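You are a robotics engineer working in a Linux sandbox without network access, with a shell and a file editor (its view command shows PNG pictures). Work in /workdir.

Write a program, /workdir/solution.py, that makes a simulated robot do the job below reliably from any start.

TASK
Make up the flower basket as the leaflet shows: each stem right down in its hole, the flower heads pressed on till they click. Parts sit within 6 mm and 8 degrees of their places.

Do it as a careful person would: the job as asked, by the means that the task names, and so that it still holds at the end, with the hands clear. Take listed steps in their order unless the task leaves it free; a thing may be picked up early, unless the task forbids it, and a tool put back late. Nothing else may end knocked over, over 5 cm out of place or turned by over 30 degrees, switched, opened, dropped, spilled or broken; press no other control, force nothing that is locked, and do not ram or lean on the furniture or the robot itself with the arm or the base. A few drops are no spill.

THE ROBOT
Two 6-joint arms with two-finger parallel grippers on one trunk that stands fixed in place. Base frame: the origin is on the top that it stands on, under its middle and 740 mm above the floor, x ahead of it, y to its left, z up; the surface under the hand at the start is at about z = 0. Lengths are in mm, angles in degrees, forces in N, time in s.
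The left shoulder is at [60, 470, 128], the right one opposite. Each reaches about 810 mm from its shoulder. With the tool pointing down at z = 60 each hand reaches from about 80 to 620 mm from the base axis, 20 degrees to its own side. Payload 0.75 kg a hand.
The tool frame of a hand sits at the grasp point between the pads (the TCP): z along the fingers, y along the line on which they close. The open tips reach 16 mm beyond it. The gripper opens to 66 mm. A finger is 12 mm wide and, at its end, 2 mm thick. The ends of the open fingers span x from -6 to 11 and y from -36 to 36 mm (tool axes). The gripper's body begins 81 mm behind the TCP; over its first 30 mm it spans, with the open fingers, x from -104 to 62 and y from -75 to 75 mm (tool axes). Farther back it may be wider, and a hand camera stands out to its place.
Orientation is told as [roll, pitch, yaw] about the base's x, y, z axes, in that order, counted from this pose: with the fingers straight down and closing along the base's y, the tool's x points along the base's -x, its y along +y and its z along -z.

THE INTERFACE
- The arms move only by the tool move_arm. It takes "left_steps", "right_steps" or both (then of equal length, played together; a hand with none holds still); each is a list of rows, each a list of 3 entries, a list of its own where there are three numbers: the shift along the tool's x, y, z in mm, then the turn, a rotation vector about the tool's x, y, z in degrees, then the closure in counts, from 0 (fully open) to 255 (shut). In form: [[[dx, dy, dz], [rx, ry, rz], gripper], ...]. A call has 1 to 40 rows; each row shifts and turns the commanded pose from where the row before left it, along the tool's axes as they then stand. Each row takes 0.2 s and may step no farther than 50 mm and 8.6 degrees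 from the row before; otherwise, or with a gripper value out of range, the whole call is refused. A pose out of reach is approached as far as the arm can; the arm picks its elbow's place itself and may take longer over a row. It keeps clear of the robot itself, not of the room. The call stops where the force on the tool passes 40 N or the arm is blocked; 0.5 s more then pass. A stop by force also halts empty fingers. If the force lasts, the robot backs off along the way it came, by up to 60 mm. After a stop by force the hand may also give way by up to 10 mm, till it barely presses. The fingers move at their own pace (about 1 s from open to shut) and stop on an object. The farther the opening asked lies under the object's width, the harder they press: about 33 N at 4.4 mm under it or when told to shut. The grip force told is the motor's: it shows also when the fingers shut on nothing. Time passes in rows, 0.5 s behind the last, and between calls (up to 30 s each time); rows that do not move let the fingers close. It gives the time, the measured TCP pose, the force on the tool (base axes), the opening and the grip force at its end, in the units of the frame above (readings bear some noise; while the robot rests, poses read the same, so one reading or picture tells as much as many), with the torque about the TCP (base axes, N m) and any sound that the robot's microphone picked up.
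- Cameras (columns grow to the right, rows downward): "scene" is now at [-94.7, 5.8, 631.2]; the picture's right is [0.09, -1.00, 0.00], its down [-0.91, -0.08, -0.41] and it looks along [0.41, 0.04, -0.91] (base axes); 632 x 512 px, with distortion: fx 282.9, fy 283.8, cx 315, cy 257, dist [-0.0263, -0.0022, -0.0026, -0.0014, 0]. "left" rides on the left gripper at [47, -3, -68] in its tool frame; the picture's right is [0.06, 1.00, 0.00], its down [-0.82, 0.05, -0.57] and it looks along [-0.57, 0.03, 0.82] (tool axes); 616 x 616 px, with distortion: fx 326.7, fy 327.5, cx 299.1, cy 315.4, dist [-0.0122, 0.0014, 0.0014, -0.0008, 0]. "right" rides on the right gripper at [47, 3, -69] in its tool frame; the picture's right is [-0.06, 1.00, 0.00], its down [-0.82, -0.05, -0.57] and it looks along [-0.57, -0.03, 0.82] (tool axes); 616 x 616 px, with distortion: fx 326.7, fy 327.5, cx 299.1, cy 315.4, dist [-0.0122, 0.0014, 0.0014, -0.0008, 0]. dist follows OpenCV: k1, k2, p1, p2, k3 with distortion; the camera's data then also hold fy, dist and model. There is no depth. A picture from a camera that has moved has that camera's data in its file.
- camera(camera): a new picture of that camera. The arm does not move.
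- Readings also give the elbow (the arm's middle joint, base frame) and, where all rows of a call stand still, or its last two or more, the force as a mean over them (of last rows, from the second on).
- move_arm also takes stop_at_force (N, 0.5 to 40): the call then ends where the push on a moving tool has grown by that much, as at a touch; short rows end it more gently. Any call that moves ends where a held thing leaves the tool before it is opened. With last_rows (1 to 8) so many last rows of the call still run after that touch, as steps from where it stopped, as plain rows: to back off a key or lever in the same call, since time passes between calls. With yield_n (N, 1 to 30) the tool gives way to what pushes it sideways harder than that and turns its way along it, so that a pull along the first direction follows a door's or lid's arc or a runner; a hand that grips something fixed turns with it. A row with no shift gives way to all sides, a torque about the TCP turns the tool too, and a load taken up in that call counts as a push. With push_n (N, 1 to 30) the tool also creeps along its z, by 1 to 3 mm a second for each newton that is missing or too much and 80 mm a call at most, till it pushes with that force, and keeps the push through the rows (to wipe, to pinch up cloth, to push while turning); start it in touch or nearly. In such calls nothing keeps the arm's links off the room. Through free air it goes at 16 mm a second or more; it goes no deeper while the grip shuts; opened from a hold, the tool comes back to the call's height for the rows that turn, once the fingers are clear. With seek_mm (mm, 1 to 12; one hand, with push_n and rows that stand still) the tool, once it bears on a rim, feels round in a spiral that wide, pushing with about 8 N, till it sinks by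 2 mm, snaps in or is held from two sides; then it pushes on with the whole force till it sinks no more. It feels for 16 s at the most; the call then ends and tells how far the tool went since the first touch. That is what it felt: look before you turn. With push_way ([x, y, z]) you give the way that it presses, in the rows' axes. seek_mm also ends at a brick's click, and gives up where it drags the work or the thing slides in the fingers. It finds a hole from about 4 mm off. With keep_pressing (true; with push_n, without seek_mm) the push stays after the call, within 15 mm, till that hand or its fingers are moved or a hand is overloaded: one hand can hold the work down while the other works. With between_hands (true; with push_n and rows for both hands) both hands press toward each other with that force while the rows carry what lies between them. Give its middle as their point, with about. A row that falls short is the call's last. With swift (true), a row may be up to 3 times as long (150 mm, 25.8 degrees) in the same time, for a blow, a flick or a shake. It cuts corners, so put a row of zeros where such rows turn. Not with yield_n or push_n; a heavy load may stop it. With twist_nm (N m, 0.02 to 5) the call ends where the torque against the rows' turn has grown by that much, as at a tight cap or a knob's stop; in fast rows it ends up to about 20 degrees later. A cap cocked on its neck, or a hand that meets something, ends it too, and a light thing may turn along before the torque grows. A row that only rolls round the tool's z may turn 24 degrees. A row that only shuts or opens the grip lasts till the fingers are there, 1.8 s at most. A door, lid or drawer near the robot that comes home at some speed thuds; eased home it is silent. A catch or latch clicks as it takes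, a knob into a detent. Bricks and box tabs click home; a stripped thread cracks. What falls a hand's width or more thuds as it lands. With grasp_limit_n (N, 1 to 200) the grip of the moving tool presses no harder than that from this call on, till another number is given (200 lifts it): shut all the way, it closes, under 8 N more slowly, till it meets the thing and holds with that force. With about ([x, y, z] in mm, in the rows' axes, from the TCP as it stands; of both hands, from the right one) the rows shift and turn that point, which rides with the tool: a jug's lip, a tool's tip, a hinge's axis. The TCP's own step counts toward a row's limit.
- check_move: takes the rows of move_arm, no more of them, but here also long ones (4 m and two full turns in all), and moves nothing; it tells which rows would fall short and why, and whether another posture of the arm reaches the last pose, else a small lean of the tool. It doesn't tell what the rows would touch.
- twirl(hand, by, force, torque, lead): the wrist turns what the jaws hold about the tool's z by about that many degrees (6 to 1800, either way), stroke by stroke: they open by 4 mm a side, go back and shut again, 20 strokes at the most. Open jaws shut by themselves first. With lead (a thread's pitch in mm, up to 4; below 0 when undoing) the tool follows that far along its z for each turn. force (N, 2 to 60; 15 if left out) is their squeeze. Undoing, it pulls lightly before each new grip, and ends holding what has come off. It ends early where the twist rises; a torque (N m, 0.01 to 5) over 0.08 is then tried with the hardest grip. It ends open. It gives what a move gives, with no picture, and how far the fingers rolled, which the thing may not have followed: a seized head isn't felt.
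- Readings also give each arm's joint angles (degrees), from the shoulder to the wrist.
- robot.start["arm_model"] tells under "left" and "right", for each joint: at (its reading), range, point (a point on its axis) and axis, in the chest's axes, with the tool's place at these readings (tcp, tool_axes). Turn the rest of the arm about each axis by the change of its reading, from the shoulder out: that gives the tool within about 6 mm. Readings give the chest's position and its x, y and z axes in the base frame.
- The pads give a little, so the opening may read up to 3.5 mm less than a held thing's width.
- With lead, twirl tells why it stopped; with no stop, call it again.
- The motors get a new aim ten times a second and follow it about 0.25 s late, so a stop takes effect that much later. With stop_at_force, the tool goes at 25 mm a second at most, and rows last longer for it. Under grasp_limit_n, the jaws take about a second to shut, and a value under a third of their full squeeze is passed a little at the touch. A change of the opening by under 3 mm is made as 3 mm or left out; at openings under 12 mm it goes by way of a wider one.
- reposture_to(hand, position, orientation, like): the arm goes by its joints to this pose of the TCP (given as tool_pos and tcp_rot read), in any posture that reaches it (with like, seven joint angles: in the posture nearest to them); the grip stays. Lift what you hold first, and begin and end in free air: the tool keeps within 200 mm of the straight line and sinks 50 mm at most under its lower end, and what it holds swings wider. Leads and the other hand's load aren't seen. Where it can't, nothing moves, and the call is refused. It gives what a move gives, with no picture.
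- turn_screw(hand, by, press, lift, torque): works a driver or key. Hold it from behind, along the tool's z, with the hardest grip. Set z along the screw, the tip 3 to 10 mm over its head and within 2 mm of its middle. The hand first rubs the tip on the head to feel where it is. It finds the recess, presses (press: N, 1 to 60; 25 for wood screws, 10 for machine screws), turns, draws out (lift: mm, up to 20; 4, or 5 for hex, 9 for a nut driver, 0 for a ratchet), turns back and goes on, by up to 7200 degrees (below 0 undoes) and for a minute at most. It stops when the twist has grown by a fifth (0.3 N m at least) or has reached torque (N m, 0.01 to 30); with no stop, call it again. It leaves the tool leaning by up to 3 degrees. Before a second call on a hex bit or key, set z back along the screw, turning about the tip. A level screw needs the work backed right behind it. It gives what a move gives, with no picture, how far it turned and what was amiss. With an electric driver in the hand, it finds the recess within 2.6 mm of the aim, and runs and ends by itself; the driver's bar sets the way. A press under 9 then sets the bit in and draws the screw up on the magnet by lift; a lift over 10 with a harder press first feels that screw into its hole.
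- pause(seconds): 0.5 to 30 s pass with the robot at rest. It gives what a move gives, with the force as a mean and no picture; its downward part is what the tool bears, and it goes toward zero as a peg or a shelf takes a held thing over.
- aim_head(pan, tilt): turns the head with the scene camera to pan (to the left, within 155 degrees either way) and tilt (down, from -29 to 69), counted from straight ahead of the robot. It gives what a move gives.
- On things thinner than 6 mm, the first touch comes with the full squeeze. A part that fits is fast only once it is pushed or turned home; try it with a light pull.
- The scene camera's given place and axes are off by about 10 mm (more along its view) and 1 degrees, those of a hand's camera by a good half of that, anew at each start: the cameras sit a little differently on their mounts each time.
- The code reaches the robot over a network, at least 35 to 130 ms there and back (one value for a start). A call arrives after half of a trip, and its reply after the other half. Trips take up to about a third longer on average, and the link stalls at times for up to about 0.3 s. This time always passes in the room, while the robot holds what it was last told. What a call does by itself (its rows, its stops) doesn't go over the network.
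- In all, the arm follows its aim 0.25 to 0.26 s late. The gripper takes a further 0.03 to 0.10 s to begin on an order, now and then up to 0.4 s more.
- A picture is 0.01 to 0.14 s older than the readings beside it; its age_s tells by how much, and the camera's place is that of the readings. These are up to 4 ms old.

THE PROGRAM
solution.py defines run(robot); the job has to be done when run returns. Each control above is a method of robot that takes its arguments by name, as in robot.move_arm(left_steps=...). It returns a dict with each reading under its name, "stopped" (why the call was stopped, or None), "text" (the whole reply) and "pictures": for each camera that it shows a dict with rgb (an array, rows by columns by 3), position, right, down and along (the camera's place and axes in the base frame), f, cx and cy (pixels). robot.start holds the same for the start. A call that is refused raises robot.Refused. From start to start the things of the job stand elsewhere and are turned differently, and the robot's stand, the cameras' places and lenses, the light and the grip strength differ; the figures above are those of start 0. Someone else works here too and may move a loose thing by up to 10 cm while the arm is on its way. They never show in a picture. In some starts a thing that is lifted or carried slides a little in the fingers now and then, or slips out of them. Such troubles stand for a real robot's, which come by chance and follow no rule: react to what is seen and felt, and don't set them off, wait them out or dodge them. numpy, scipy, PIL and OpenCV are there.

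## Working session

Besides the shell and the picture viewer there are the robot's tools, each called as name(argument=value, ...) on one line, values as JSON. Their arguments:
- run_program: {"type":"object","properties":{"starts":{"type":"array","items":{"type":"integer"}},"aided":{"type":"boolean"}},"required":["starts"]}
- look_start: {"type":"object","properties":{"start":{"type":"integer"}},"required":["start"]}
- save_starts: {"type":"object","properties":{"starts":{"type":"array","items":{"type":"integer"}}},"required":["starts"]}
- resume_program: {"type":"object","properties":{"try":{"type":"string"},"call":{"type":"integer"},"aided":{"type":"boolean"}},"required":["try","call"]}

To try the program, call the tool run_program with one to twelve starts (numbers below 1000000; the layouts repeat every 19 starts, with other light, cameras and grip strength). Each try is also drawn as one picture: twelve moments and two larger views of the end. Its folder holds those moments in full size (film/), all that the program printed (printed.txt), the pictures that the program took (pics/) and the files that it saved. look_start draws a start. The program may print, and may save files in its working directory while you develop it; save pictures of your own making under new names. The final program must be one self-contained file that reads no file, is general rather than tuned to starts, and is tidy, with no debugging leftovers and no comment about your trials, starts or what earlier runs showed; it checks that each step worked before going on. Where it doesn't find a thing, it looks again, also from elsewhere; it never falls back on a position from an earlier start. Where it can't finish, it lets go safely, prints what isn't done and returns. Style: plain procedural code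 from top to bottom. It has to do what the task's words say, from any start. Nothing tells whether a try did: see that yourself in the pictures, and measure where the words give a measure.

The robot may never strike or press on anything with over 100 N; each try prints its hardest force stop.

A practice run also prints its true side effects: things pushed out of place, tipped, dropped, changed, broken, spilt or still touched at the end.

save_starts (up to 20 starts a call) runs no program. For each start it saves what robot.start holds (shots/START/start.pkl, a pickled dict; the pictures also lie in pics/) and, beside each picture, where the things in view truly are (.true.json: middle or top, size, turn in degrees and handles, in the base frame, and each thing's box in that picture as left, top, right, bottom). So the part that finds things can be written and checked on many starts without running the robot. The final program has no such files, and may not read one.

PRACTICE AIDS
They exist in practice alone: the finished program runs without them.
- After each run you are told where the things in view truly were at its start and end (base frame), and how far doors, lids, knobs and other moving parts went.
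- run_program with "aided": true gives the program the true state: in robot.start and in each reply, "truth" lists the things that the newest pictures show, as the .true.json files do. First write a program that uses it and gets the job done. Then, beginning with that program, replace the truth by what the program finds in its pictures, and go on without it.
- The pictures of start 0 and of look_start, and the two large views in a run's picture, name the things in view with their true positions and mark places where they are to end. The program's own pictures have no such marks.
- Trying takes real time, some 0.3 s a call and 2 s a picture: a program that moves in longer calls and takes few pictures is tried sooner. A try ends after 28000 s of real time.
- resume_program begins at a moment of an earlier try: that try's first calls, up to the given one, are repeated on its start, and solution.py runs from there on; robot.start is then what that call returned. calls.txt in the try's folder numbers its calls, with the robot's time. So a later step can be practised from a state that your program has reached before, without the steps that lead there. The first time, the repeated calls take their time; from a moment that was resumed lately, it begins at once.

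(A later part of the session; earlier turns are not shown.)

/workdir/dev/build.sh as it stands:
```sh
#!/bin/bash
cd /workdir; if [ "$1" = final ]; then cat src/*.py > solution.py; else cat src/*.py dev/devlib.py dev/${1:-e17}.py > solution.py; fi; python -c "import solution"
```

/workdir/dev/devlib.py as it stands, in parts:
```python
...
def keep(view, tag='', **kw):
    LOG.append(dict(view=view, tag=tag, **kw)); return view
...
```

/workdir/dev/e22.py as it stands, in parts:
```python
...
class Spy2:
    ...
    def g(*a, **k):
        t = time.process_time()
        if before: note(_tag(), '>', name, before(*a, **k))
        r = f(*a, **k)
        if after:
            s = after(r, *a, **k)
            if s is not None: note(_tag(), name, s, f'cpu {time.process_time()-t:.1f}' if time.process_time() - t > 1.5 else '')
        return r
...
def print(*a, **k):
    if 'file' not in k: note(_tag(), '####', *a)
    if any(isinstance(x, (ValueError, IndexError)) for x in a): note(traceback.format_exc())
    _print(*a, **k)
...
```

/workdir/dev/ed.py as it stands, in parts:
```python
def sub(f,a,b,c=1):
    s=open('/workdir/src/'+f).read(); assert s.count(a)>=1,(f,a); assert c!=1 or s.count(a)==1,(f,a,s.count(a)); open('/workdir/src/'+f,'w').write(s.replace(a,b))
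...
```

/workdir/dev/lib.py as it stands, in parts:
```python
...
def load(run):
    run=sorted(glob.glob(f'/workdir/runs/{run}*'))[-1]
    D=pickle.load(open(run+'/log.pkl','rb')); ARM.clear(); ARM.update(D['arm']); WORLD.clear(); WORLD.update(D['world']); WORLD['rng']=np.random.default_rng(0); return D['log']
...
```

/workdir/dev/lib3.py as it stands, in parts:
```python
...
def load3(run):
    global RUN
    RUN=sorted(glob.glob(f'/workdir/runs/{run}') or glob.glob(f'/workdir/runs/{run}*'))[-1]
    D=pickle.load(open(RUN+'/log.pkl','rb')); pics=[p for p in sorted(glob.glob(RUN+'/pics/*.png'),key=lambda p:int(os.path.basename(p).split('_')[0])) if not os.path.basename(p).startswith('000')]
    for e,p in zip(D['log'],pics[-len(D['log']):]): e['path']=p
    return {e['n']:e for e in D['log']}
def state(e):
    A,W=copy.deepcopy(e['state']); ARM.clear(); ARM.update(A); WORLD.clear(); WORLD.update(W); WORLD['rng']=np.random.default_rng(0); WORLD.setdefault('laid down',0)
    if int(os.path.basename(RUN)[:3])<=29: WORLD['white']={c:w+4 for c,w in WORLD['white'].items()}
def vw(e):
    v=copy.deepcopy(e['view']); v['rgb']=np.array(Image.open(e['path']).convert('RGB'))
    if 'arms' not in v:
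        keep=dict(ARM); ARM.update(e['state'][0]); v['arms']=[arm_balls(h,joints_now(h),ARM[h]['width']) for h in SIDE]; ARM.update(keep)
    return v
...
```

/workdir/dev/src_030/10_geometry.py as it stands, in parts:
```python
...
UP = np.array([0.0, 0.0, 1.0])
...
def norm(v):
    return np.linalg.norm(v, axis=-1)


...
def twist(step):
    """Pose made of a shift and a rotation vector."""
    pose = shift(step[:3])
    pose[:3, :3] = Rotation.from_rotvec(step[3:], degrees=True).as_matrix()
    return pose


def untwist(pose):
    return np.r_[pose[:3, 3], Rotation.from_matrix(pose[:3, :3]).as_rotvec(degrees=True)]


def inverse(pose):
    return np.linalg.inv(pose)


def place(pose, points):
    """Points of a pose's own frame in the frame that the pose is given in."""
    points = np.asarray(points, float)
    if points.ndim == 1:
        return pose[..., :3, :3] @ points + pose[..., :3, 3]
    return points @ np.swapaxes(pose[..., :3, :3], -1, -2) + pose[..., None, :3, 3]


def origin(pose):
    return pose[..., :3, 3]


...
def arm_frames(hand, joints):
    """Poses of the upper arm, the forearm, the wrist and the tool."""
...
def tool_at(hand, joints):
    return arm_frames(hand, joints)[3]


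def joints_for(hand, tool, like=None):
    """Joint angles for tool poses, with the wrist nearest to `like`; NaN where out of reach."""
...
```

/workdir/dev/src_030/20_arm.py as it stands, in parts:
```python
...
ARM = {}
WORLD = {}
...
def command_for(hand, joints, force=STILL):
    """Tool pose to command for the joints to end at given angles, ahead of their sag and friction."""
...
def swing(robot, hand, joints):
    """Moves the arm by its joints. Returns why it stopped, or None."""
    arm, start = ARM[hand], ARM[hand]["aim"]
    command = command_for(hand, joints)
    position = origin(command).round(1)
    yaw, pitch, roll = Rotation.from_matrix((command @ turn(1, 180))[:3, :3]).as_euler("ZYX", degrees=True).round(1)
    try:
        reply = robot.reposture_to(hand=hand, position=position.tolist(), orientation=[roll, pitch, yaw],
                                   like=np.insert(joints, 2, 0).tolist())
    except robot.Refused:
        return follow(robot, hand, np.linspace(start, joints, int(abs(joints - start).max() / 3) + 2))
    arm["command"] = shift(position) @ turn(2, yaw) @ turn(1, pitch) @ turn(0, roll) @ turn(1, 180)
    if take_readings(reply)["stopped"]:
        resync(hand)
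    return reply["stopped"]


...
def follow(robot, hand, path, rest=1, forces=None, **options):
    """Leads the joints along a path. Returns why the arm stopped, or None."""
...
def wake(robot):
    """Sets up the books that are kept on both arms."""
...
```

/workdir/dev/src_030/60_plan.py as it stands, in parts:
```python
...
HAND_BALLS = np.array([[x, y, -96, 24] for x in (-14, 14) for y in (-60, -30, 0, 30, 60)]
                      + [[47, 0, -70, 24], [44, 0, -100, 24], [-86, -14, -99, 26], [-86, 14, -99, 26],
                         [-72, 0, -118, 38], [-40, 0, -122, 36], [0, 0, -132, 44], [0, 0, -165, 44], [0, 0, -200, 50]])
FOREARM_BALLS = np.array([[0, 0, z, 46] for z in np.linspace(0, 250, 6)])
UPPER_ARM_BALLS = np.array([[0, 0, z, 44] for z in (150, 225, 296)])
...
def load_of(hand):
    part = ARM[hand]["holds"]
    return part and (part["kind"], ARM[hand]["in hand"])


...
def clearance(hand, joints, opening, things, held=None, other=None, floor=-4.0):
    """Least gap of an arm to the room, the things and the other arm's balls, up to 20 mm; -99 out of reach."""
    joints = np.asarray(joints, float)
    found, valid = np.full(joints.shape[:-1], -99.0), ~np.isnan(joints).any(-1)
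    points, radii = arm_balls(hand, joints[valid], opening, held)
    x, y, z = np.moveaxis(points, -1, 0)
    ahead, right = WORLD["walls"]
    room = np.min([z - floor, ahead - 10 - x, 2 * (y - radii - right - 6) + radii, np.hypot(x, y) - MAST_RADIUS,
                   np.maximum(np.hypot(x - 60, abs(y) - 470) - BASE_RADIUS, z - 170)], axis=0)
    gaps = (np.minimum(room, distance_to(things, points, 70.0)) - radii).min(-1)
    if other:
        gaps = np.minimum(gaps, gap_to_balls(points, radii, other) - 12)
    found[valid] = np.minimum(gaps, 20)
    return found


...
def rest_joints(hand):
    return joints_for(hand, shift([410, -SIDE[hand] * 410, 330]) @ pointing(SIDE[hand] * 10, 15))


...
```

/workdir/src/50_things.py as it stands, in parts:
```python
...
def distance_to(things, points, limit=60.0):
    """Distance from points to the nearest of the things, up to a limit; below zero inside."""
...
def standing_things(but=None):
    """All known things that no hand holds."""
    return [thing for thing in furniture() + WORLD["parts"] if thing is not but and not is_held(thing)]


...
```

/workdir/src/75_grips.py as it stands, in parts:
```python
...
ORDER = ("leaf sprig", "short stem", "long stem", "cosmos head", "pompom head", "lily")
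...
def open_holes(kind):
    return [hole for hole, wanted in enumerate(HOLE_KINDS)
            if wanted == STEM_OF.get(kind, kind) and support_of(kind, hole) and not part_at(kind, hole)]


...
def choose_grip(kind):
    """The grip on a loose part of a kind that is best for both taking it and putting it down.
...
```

```bash
cd /workdir && cat > /tmp/b.py <<'E'
exec(open('/workdir/dev/lib3.py').read())
from scipy.optimize import least_squares
def slerp_path(h,s,g,n=100):
    A,B=tool_at(h,s),tool_at(h,g); w=untwist(inverse(A)@B); out=[]; like=s
    for u in np.linspace(0,1,n):
        like=joints_for(h,A@twist(w*u),like); out.append(like)
    return np.array(out)
R=np.load('/tmp/R.npy'); rng=np.random.default_rng(0); R=R[rng.permutation(len(R))[:1500]]; F={'joint':[],'cart':[]}; T=[]; keep=[]
for r in R:
    h='right' if r[13] else 'left'; s,g=r[1:7],r[7:13]
    P=slerp_path(h,s,g,20); J=np.linspace(s,g,20)
    if np.isnan(P).any() or abs(P[-1]-g).max()>2: continue
    T.append(r[0]); keep.append(r)
    for k,X in (('joint',J),('cart',P)):
        t=tool_at(h,X); rot=[norm(untwist(inverse(a)@b)[3:]) for a,b in zip(t,t[1:])]
        F[k].append(np.c_[abs(np.diff(X,axis=0)),norm(np.diff(origin(t),axis=0)),rot])
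T=np.array(T); keep=np.array(keep)
for k in F:
    X=np.array(F[k])
    for name,f in (('sum-of-max',lambda p:p[0]+(X/p[1:]).max(2).sum(1)),('max-of-max',lambda p:p[0]+19*(X/p[1:]).max(2).max(1))):
        best=min((least_squares(lambda p:f(p)-T,np.r_[.6,[v]*6,vv,vr],loss='soft_l1',f_scale=.1) for v in (50,70) for vv in (300,600) for vr in (50,120)),key=lambda s:s.cost)
        e=f(best.x)-T; print(k,name,best.x.round(1),'rms',e.std().round(3),np.percentile(abs(e),[50,90,99]).round(2))
E
python /tmp/b.py
```

```text
joint sum-of-max [  0.8  51.4  53.1  52.1  50.8  52.   79.7 591.6 129.9] rms 0.114 [0.04 0.12 0.43]
joint max-of-max [  0.8  51.4  53.1  52.1  50.7  52.   79.7 608.3 158.1] rms 0.114 [0.04 0.12 0.43]
cart sum-of-max [  0.9  57.2  67.3  57.7  63.8  58.   85.8 980.8 142.8] rms 0.189 [0.06 0.21 0.52]
cart max-of-max [   1.    76.2   99.8  116.2 1798.2   68.3 1721.6  850.2  102.6] rms 0.255 [0.11 0.34 0.74]
```

```bash
cd /workdir && cat > /tmp/b.py <<'E'
exec(open('/workdir/dev/lib3.py').read())
def feats(h,s,g):
    J=np.linspace(s,g,25); upper,fore,wrist,tool=arm_frames(h,J)
    hb=place(tool,HAND_BALLS[:-3,:3]); r=HAND_BALLS[:-3,3]
    ub=place(upper,np.outer(np.linspace(0,300,11),UP)); fb=place(fore,np.outer(np.linspace(0,220,8),UP))
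    gu=(norm(hb[:,:,None]-ub[:,None]).min(2)-r).min(); gf=(norm(hb[:,:,None]-fb[:,None]).min(2)-r).min()
    tips=origin(tool); chord=np.linspace(tips[0],tips[-1],25)
    return gu,gf,norm(tips-chord).max(),chord[:,2].min()-tips[:,2].min(),abs(g-s)[5],min(s[1],g[1])
for f in sorted(glob.glob('/workdir/runs/02[89]*/log.pkl')):
    D=pickle.load(open(f,'rb')); M=D.get('moves',[])
    for a,m in zip(M,M[1:]):
        if m['name']=='reposture_to' and m['r']['stopped']:
            h=m['kw']['hand']; s=np.delete(a['r'][h+'_joint angles'],2); g=np.delete(m['kw']['like'],2); print(m['n'],np.round(feats(h,s,g)),s,g.round(1),m['kw']['position'],m['kw']['orientation'],origin(tool_at(h,g)))
R=np.load('/tmp/R.npy'); F=np.array([feats('right' if r[13] else 'left',r[1:7],r[7:13]) for r in R])
print(np.percentile(F,[0,1,5,50,95,99,100],axis=0).round())
d=abs(R[:,7:13]-R[:,1:7]); e=R[:,0]-0.8-(d/[52,52,52,52,52,80]).max(1)
k=np.argsort(-e)[:25]; print(np.c_[e[k],F[k],R[k,13:]].round(1))
k=(F[:,4]>100)&(F[:,5]<-25); print(k.sum()); print(np.c_[e[k],F[k],R[k,13:]].round(1)[:20])
E
python /tmp/b.py
```

```text
910 [175.  89.   4.   0. 149. -43.] [ 17.1 -21.5 118.5   2.2  76.7 101.6] [ 13.5 -43.4 129.   15.3  79.9 -47.2] [229.6, -375.2, 229.1] [np.float64(0.9), np.float64(-22.6), np.float64(53.9)] [ 228.42 -376.07  223.24]
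973 [159.  76.   3.   0. 108. -48.] [ 11.2 -47.7 131.6  17.7  83.3 -53.4] [ 21.5 -19.5 117.1   0.   96.7  54.5] [255.8, -391.7, 201.5] [np.float64(-10.9), np.float64(5.8), np.float64(-39.4)] [ 249.69 -395.17  197.32]
988 [172.  74.  13.   0. 168. -42.] [ 29.1 -41.6 123.8   7.1  95.6 -76.8] [ 63.6 -14.  118.6   4.3  94.6  90.9] [143.4, -273.7, 172.4] [np.float64(-18.3), np.float64(1.9), np.float64(-30.7)] [ 139.79 -275.33  170.02]
[[114.  17.   0.   0.   0. -49.]
 [139.  39.   1.   0.   0. -40.]
 [168.  55.   2.   0.   1. -28.]
 [280.  89.  16.   0.  28.  -8.]
 [341. 126.  74.   0. 121.  19.]
 [362. 129. 101.   7. 165.  32.]
 [402. 131. 170.  40. 306.  45.]]
[[  1.7 264.6 110.9   1.3   0.    8.   -3.1   1.   75.  766. ]
 [  1.2 256.  101.3   2.2   0.    4.9   1.    1.   31.  124. ]
 [  1.2 315.3  88.8  24.7   0.   29.1  13.3   1.  106.  153. ]
 [  1.2 293.   67.8  50.2   0.  111.6  10.4   1.   66.  125. ]
 [  1.2 282.2  79.   36.5   0.   34.9 -20.    1.   31.  348. ]
 [  1.2 263.8  61.2  25.5   0.   66.2  23.6   1.   41.  283. ]
 [  1.1 236.4  42.7  36.2   0.  107.1  -8.6   1.   29.  340. ]
 [  1.  266.2  63.8  29.1   0.  108.7  -8.6   1.   75.  432. ]
 [  1.  298.9 119.2  72.8   0.   78.1 -19.3   1.   41.  168. ]
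 [  0.9 271.3  87.4  47.7   0.   69.9 -11.2   1.   41.  166. ]
 [  0.9 191.1  54.8  53.3   0.  214.5 -10.5   1.   66.  196. ]
 [  0.9 274.4 107.8  91.6   0.  102.7  -1.8   1.   75.  792. ]
 [  0.9 194.5 122.6  28.1   0.   43.6 -15.4   1.   90.  173. ]
 [  0.9 263.   81.5  70.1   0.  103.1 -10.4   1.   38.  435. ]
 [  0.9 259.1  52.4  39.    8.2 120.5  19.9   1.   30.   97. ]
 [  0.9 200.7 100.9  31.4   0.    5.6  -8.5   1.   80.  848. ]
 [  0.9 324.8 106.6  20.2   0.   35.   11.7   1.   93.  145. ]
 [  0.8 265.3  68.5  41.2   2.   52.2  -9.5   1.   36.  170. ]
 [  0.8 296.4  76.7   4.8   0.    5.9   9.9   1.   41.  132. ]
 [  0.8 293.3  80.   30.1   0.   95.   -8.6   1.   53.  441. ]
 [  0.8 231.1  39.3  37.1   0.  103.7  -9.    1.   86.  381. ]
 [  0.7 273.9  71.3  70.4   0.   95.   -8.    0.   80.  176. ]
 [  0.7 268.2  84.8  59.9   0.   95.1   6.3   1.   45.   96. ]
 [  0.7 322.1 117.6  25.7   0.   76.4 -22.5   1.   29.  126. ]
 [  0.7 200.3  79.7  24.4   0.  121.1  -9.2   1.   22.   71. ]]
25
[[  -0.   142.7   89.3   29.1    0.   106.4  -36.8    1.    25.    71. ]
 [  -0.   129.1   49.3   52.2    0.   142.1  -40.4    1.    31.    54. ]
 [  -0.   150.7   64.7    4.6    0.   114.6  -36.3    1.    43.   442. ]
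 [  -0.   148.8   48.5   42.7    0.   170.7  -28.6    0.    43.   613. ]
 [  -0.   150.2   64.4    4.8    0.   115.   -36.4    1.    43.   715. ]
 [  -0.   150.7   64.7    4.8    0.   114.6  -36.4    1.    43.   806. ]
 [  -0.   150.3   64.5    4.8    0.   115.   -36.3    1.    43.   917. ]
 [  -0.   150.3   64.5    4.7    0.   114.8  -36.3    1.    43.  1008. ]
 [   0.1  226.4   69.1   24.     0.   110.3  -31.4    1.    47.   418. ]
 [  -0.   305.8   90.6  104.4    0.   154.8  -30.5    1.    47.   702. ]
 [   0.   159.6   87.3    2.5    0.   111.6  -25.8    1.    51.    59. ]
 [  -0.   158.2   78.2   20.     0.   139.9  -44.8    1.    54.   353. ]
 [   0.1  194.4   39.5   31.2    0.   121.5  -25.7    1.    63.    83. ]
 [   0.1  142.5   37.8   40.6    0.   125.6  -36.8    1.    63.    95. ]
 [  -0.   147.3   66.7   20.3    0.   129.5  -37.2    1.    66.   279. ]
 [  -0.1  289.    79.9   20.     2.   101.4  -26.6    1.    66.   692. ]
 [   0.   180.8   54.2   12.8    0.   110.2  -37.8    1.   100.   705. ]
 [   0.1  123.7   94.7   59.2    0.   125.2  -43.     1.   106.   174. ]
 [   0.1  205.6   32.6   10.2    0.   157.9  -27.1    1.   106.   330. ]
 [   0.2  267.9   73.5   52.3    0.   134.   -31.3    1.   107.    92. ]]
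```

```bash
cd /workdir && cat > /tmp/b.py <<'E'
exec(open('/workdir/dev/lib3.py').read())
def slerp_path(h,s,g,n=100):
    A,B=tool_at(h,s),tool_at(h,g); w=untwist(inverse(A)@B); out=[]; like=s
    for u in np.linspace(0,1,n):
        like=joints_for(h,A@twist(w*u),like); out.append(like)
    return np.array(out)
out=[]
for run in sorted(glob.glob('/workdir/runs/026_*'))[:8]:
    L=load3(os.path.basename(run)); M=pickle.load(open(run+'/log.pkl','rb'))['moves']
    for a,m in zip(M,M[1:]):
        nxt=[k for k in L if k>m['n']]
        if m['name']=='reposture_to' and m['n']>55 and nxt:
            state(L[nxt[0]]); h=m['kw']['hand']; s=a['aim'][h]; g=m['aim'][h]
            P=slerp_path(h,s,g,16); J=np.linspace(s,g,16)
            if np.isnan(P).any() or abs(P[-1]-g).max()>2: continue
            w=m['r'][h+'_width']; th=standing_things()
            cj,cp=clearance(h,J,w,th,load_of(h)).min(),clearance(h,P,w,th,load_of(h)).min()
            el=lambda X:(origin(arm_frames(h,X)[1])[:,1]-WORLD['walls'][1]).min()
            out.append((cj,cp,el(J),el(P),abs(g-s)[5],int(run.split('start')[1]),m['n']))
O=np.array(out); print(len(O),(O[:,0]<0).sum(),(O[:,1]<0).sum(),(O[:,1]<-10).sum()); print(O[np.argsort(O[:,1])[:14]].round()); print(O[np.argsort(O[:,3])[:8]].round())
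E
python /tmp/b.py
```

```text
1028 0 22 17
[[ 20. -78. 124.  58.  85.  31. 455.]
 [ 20. -74. 117.  58.  95.  29. 450.]
 [ 20. -52. 104.  63.  64.  30. 519.]
 [ 20. -49. 125.  71.  70.  33. 513.]
 [ 20. -48. 125.  72.  67.  33. 507.]
 [ 20. -47.  96.  72. 150.  22. 392.]
 [ 20. -46. 142.  75.  74.  20. 459.]
 [ 20. -35. 117.  88.  45.  23. 625.]
 [ 20. -30. 117.  84. 154.  20. 466.]
 [ 20. -29. 102.  83.  63.  23. 397.]
 [ 20. -24. 117.  80.  61.  22. 386.]
 [ 16. -23. 110.  80.  37.  33. 395.]
 [ 20. -16. 125.  87.  68.  33. 574.]
 [ 20. -16. 103.  88. 176.  23.  58.]]
[[ 20. -74. 117.  58.  95.  29. 450.]
 [ 20. -78. 124.  58.  85.  31. 455.]
 [ 20. -52. 104.  63.  64.  30. 519.]
 [ 20. -49. 125.  71.  70.  33. 513.]
 [ 20. -47.  96.  72. 150.  22. 392.]
 [ 20. -48. 125.  72.  67.  33. 507.]
 [ 20. -46. 142.  75.  74.  20. 459.]
 [ 20. -11.  85.  76.   6.  31.  61.]]
```

```bash
cd /workdir && cat > dev/e23.py <<'E'

def run(robot):
    wake(robot); WORLD["walls"] = 900.0, -580.0
    cases = [([17.1,-21.5,118.5,2.2,76.7,101.6],[13.5,-43.4,129.,15.3,79.9,-47.2]), ([11.2,-47.7,131.6,17.7,83.3,-53.4],[21.5,-19.5,117.1,0.,96.7,54.5]),
             ([38.9,-11.2,104.7,15.5,67.8,-31.4],[16.3,-32.5,134.6,30.2,50.3,-62.2])]
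    def line(g): 
        s = ARM['right']['aim']; return follow(robot, 'right', np.linspace(s, g, int(abs(g - s).max() / 3) + 2))
    swing(robot, 'right', rest_joints('right'))
    for s, g in cases:
        s, g = np.array(s), np.array(g)
        for how in ('swing', 'rows'):
            line(rest_joints('right')); line(s)
            stop = swing(robot, 'right', g) if how == 'swing' else line(g)
            print(how, (stop or '')[20:70], (ARM['right']['read'] - g).round())
E
dev/build.sh e23
```

```text
(no output)
```

run_program(starts=[75], aided=true)

```text
start 75: the program ran to its end; ended at 87 s after 20 calls; force stops 0; side effects: none; picture: runs/038_start75/film.png
truly, at the start (base frame, mm): foam-filled basket middle [283.0, 15.0, 31.0], turned -100.0 degrees; short stem middle [196.0, -127.0, 44.0], turned -92.0 degrees; long stem middle [254.0, -129.0, 59.0], turned -92.0 degrees; leaf sprig middle [380.0, -21.0, 44.0], turned -81.0 degrees; short stem middle [194.0, -182.0, 44.0], turned -92.0 degrees; long stem middle [252.0, -184.0, 59.0], turned -92.0 degrees; leaf sprig middle [283.0, -317.0, 44.0], turned -8.0 degrees; short stem middle [193.0, -237.0, 44.0], turned -92.0 degrees; long stem middle [251.0, -239.0, 59.0], turned -92.0 degrees; leaf sprig middle [350.0, -266.0, 10.0], turned -176.0 degrees; lily middle [309.0, -185.0, 89.0], turned -91.0 degrees; cosmos head middle [231.0, 326.0, 17.0], turned -87.0 degrees; pompom head middle [305.0, 331.0, 24.0], turned -87.0 degrees; cosmos head middle [235.0, 257.0, 17.0], turned -87.0 degrees; pompom head middle [309.0, 261.0, 24.0], turned -87.0 degrees; cosmos head middle [239.0, 187.0, 17.0], turned -87.0 degrees
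truly, at the end (base frame, mm): foam-filled basket middle [283.0, 15.0, 31.0], turned -100.0 degrees; short stem middle [196.0, -127.0, 44.0], turned -92.0 degrees; long stem middle [254.0, -129.0, 59.0], turned -92.0 degrees; leaf sprig middle [380.0, -21.0, 44.0], turned -81.0 degrees; short stem middle [194.0, -182.0, 44.0], turned -92.0 degrees; long stem middle [252.0, -184.0, 59.0], turned -92.0 degrees; leaf sprig middle [283.0, -317.0, 44.0], turned -8.0 degrees; short stem middle [193.0, -237.0, 44.0], turned -92.0 degrees; long stem middle [251.0, -239.0, 59.0], turned -92.0 degrees; leaf sprig middle [350.0, -266.0, 10.0], turned -176.0 degrees; lily middle [309.0, -185.0, 89.0], turned -91.0 degrees; cosmos head middle [231.0, 326.0, 17.0], turned -87.0 degrees; pompom head middle [305.0, 331.0, 24.0], turned -87.0 degrees; cosmos head middle [235.0, 257.0, 17.0], turned -87.0 degrees; pompom head middle [309.0, 261.0, 24.0], turned -87.0 degrees; cosmos head middle [239.0, 187.0, 17.0], turned -87.0 degrees
swing  [-0. -0. -0. -0. -0.  0.]
rows  [ 0. -0. -0. -0.  0. -0.]
swing  [ 0. -0.  0. -0. -0.  0.]
rows  [-0.  0.  0.  0. -0. -0.]
swing  [ 0. -0. -0. -0.  0.  0.]
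rows  [-0. -0.  0.  0.  0. -0.]
```

```bash
cd /workdir && python - <<'E'
exec(open('dev/ed.py').read())
sub('60_plan.py','FOREARM_BALLS = np.array([[0, 0, z, 46] for z in np.linspace(0, 250, 6)])','FOREARM_BALLS = np.array([[0, 0, 0, 60]] + [[0, 0, z, 46] for z in np.linspace(50, 250, 5)])')
sub('20_arm.py','''    """Moves the arm by its joints. Returns why it stopped, or None."""
    arm, start = ARM[hand], ARM[hand]["aim"]
    command = command_for(hand, joints)
''','''    """Moves the arm by its joints, row by row if the elbow is near the wall. Returns why it stopped, or None."""
    arm = ARM[hand]
    path = np.linspace(arm["aim"], joints, int(abs(joints - arm["aim"]).max() / 4) + 2)
    if origin(arm_frames(hand, path)[1])[:, 1].min() < WORLD["walls"][1] + 100 and abs(path[:, 4]).min() > 15:
        return follow(robot, hand, path)
    command = command_for(hand, joints)
''')
sub('20_arm.py','''        return follow(robot, hand, np.linspace(start, joints, int(abs(joints - start).max() / 3) + 2))
''','''        return follow(robot, hand, path)
''')
E
python dev/calplan.py | cut -c1-90 | grep -v "\[\[7, 7\], \[7, 7\], \[7, 7\], \[7, 7\], \[7, 7\], \[7, 7\]\]"; cat dev/mc1.py | head -40; dev/build.sh
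```

```text
{'lily', 'long stem', 'pompom head', 'short stem', 'cosmos head', 'foam-filled basket', 'l
1000 [279. -35.] [[0, 0], [0, 0], [0, 0], [0, 0], [0, 0], [0, 0]]
1001 [335.  16.] [[0, 0], [0, 0], [0, 0], [0, 0], [0, 0], [0, 0]]
1002 [302.  32.] [[0, 0], [0, 0], [0, 0], [0, 0], [0, 0], [0, 0]]
1003 [293.  26.] [[0, 0], [0, 0], [0, 0], [0, 0], [0, 0], [0, 0]]
1004 [286. -74.] [[0, 0], [0, 0], [0, 0], [0, 0], [0, 0], [0, 0]]
1005 [272.  20.] [[0, 0], [0, 0], [0, 0], [0, 0], [0, 0], [0, 0]]
1006 [283.  15.] [[0, 0], [0, 0], [0, 0], [0, 0], [0, 0], [0, 0]]
1007 [270.  28.] [[0, 0], [0, 0], [0, 0], [0, 0], [0, 0], [0, 0]]
1008 [274. -11.] [[0, 0], [0, 0], [0, 0], [0, 0], [0, 0], [0, 0]]
1009 [314.  40.] [[0, 0], [0, 0], [0, 0], [0, 0], [0, 0], [0, 0]]
1010 [327.  47.] [[0, 0], [0, 0], [0, 0], [0, 0], [0, 0], [0, 0]]
1011 [323.  31.] [[0, 0], [0, 0], [0, 0], [0, 0], [0, 0], [0, 0]]
1012 [327.  31.] [[0, 0], [0, 0], [0, 0], [0, 0], [0, 0], [0, 0]]
1013 [338.  -6.] [[0, 0], [0, 0], [0, 0], [0, 0], [0, 0], [0, 0]]
1014 [304.  37.] [[0, 0], [0, 0], [0, 0], [0, 0], [0, 0], [0, 0]]
1015 [334.   5.] [[0, 0], [0, 0], [0, 0], [0, 0], [0, 0], [0, 0]]
1016 [324. -83.] [[0, 0], [0, 0], [0, 0], [0, 0], [0, 0], [0, 0]]
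1017 [266.   9.] [[0, 0], [0, 0], [0, 0], [0, 0], [0, 0], [0, 0]]
1018 [302. -75.] [[0, 0], [0, 0], [0, 0], [0, 0], [0, 0], [0, 0]]
exec(open('/workdir/dev/lib3.py').read())
rng=np.random.default_rng(1)
def lying(kind,xy,head,z0):
    b=part_balls(kind); best=None
    tilts=np.arange(40,140,1.0) if kind not in STEM_OF else [None]
    if kind in STEM_OF: t={'cosmos head':rng.choice([0,57,180]),'pompom head':rng.choice([0,68,68])}[kind]
    else:
        P=turn(1,tilts)@shift(-LENGTH[kind]*.55*UP); h=-(place(P,b[:,:3])[...,2]-b[:,3]).min(1); t=tilts[np.argmin(h)]
    P=turn(2,head)@turn(1,t)@shift(-LENGTH[kind]/2*UP); h=-(place(P,b[:,:3])[...,2]-b[:,3]).min()
    return shift([*xy,z0+h])@P
for s in (0,5,13,15,16,9,7):
    L=load3(f'024_start{s}'); sc=[e for e in L.values() if e['view']['camera']=='scene' and e['stack'][-1]=='overview' and e['n']<100][-1]
    for kind in ORDER:
        es=[e for e in L.values() if e['stack'][-1]=='pick_up' and e['n']<620]
        for e in es:
            state(e)
            if next(k for k in ORDER if open_holes(k))==kind: break
        for i in range(10):
            state(e); WORLD['scene']=vw(sc); part=loose_parts(kind)[0]
            WORLD['parts']=[p for p in WORLD['parts'] if p is not part]; b=part_balls(kind)
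            home=WORLD[SLOTS[kind][0]]
            while True:
                xy=origin((home if rng.random()<.6 else WORLD['basket'])['pose'])[:2]+rng.normal(size=2)*110
                z0=34 if distance_to([WORLD['rack']],np.r_[xy,10])<-10 else 55 if norm(xy-origin(WORLD['basket']['pose'])[:2])<70 else 4 if distance_to([WORLD['tray']],np.r_[xy,2])<0 else 0
                P=lying(kind,xy,rng.uniform(0,360),z0); pts=place(P,b[:,:3])
                gap=(distance_to(standing_things(),pts)-b[:,3]).min()
                if gap>-0.7 and (z0 or gap<12) and xy[0]<WORLD['leaflet']['pose'][0,3] and xy[0]>110: break
            part['pose']=P
            for o in loose_parts(kind): o['hole_']=1
            others=loose_parts(kind); WORLD['parts'].append(part)
            lp=loose_parts; loose_parts=lambda k:[part]
            t=time.time()
            try:
                g=choose_grip(kind); w=way_to_put(g['hand'],kind,inverse(g['tool']),g['width']); res=f"{g['hold'][0]} {g['hold'][1]} {g['hold'][2]} worth {g['worth']:.1f} way {w['hole']} {w['worth']:.1f}"
            except Trouble as x: res='NONE'
            loose_parts=lp
            print(s,kind,'z0',z0,'gap %.0f'%gap,middle(part).round(),'tilt %.0f'%angle_between(axis_of(P),UP),res,'t %.1f'%(time.time()-t),flush=True)
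```

```bash
cd /workdir && python - <<'E'
exec(open('dev/ed.py').read())
sub('60_plan.py','distance_to(things, points, 70.0)','distance_to(things, points, radii.max() + 20)')
E
python dev/calplan.py | cut -c1-90 | grep -v "\[\[7, 7\], \[7, 7\], \[7, 7\], \[7, 7\], \[7, 7\], \[7, 7\]\]"; cat > /tmp/b.py <<'E'
exec(open('/workdir/dev/lib3.py').read())
# first grips of logged runs: do they change with the wider elbow?
import re
for run in sorted(glob.glob('/workdir/runs/026_*')):
    L=load3(os.path.basename(run)); out=[]
    sc=[e for e in L.values() if e['view']['camera']=='scene' and e['stack'][-1]=='overview'][-1]
    old=[float(m[1]) for m in re.finditer(r'choose_grip .* worth (-?[\d.]+)',open(run+'/notes.txt').read())]
    es=[e for e in L.values() if e['stack'][-1]=='pick_up' or e['stack'][-2:-1]==['pick_up']][:9]
    for e,o in zip(es,old):
        state(e); WORLD['scene']=vw(sc)
        for p in WORLD['parts']: p.pop('failed',None)
        kind=next(k for k in ORDER if open_holes(k))
        try: out.append(f"{o:.0f}>{choose_grip(kind)['worth']:.0f}")
        except Trouble: out.append(f"{o:.0f}>NONE")
    print(run[-7:],WORLD['walls'][1],*out,flush=True)
E
timeout 550 python /tmp/b.py; dev/build.sh
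```

```text
{'leaf sprig', 'pompom head', 'long stem', 'lily', 'foam-filled basket', 'short stem', 'co
1004 [286. -74.] [[7, 7], [7, 7], [7, 7], [7, 6], [7, 7], [7, 7]]
start20 -628.0 8>8 7>7 1>1 8>8 8>8 8>8 8>8 8>8 8>8
start22 -584.0 8>8 1>1 -5>-5 7>7 8>8 8>8 8>8 8>8 9>9
start23 -588.0 8>8 -5>-5 -7>-7 7>7 8>8 8>8 8>8 9>9 8>8
start25 -632.0 8>8 7>7 6>6 9>9 9>9 9>9 9>9 9>9 9>9
start29 -584.0 8>8 8>8 2>2 8>8 8>8 7>7 8>8 7>7 8>8
start30 -676.0 9>9 6>6 -5>-5 8>8 9>9 9>9 9>9 9>9 8>8
start31 -632.0 8>8 8>8 -6>-7 8>8 8>8 8>8 9>9 8>8 8>8
start33 -592.0 5>5 5>5 -8>-8 7>7 8>8 9>9 8>8 8>8 8>8
start36 -584.0 8>8 -4>-4 -5>-5 -2>-2 8>8 8>8 8>8 8>8 9>9
start37 -588.0 -2>-1 -7>-7 5>5 -12>-12 2>2 8>8 7>7 7>7 8>8
start40 -588.0 8>8 8>8 6>6 8>8 8>8 8>8 8>8 9>9 8>8
start46 -588.0 8>8 8>8 6>6 8>8 8>8 8>8 8>8 9>9 8>8
```

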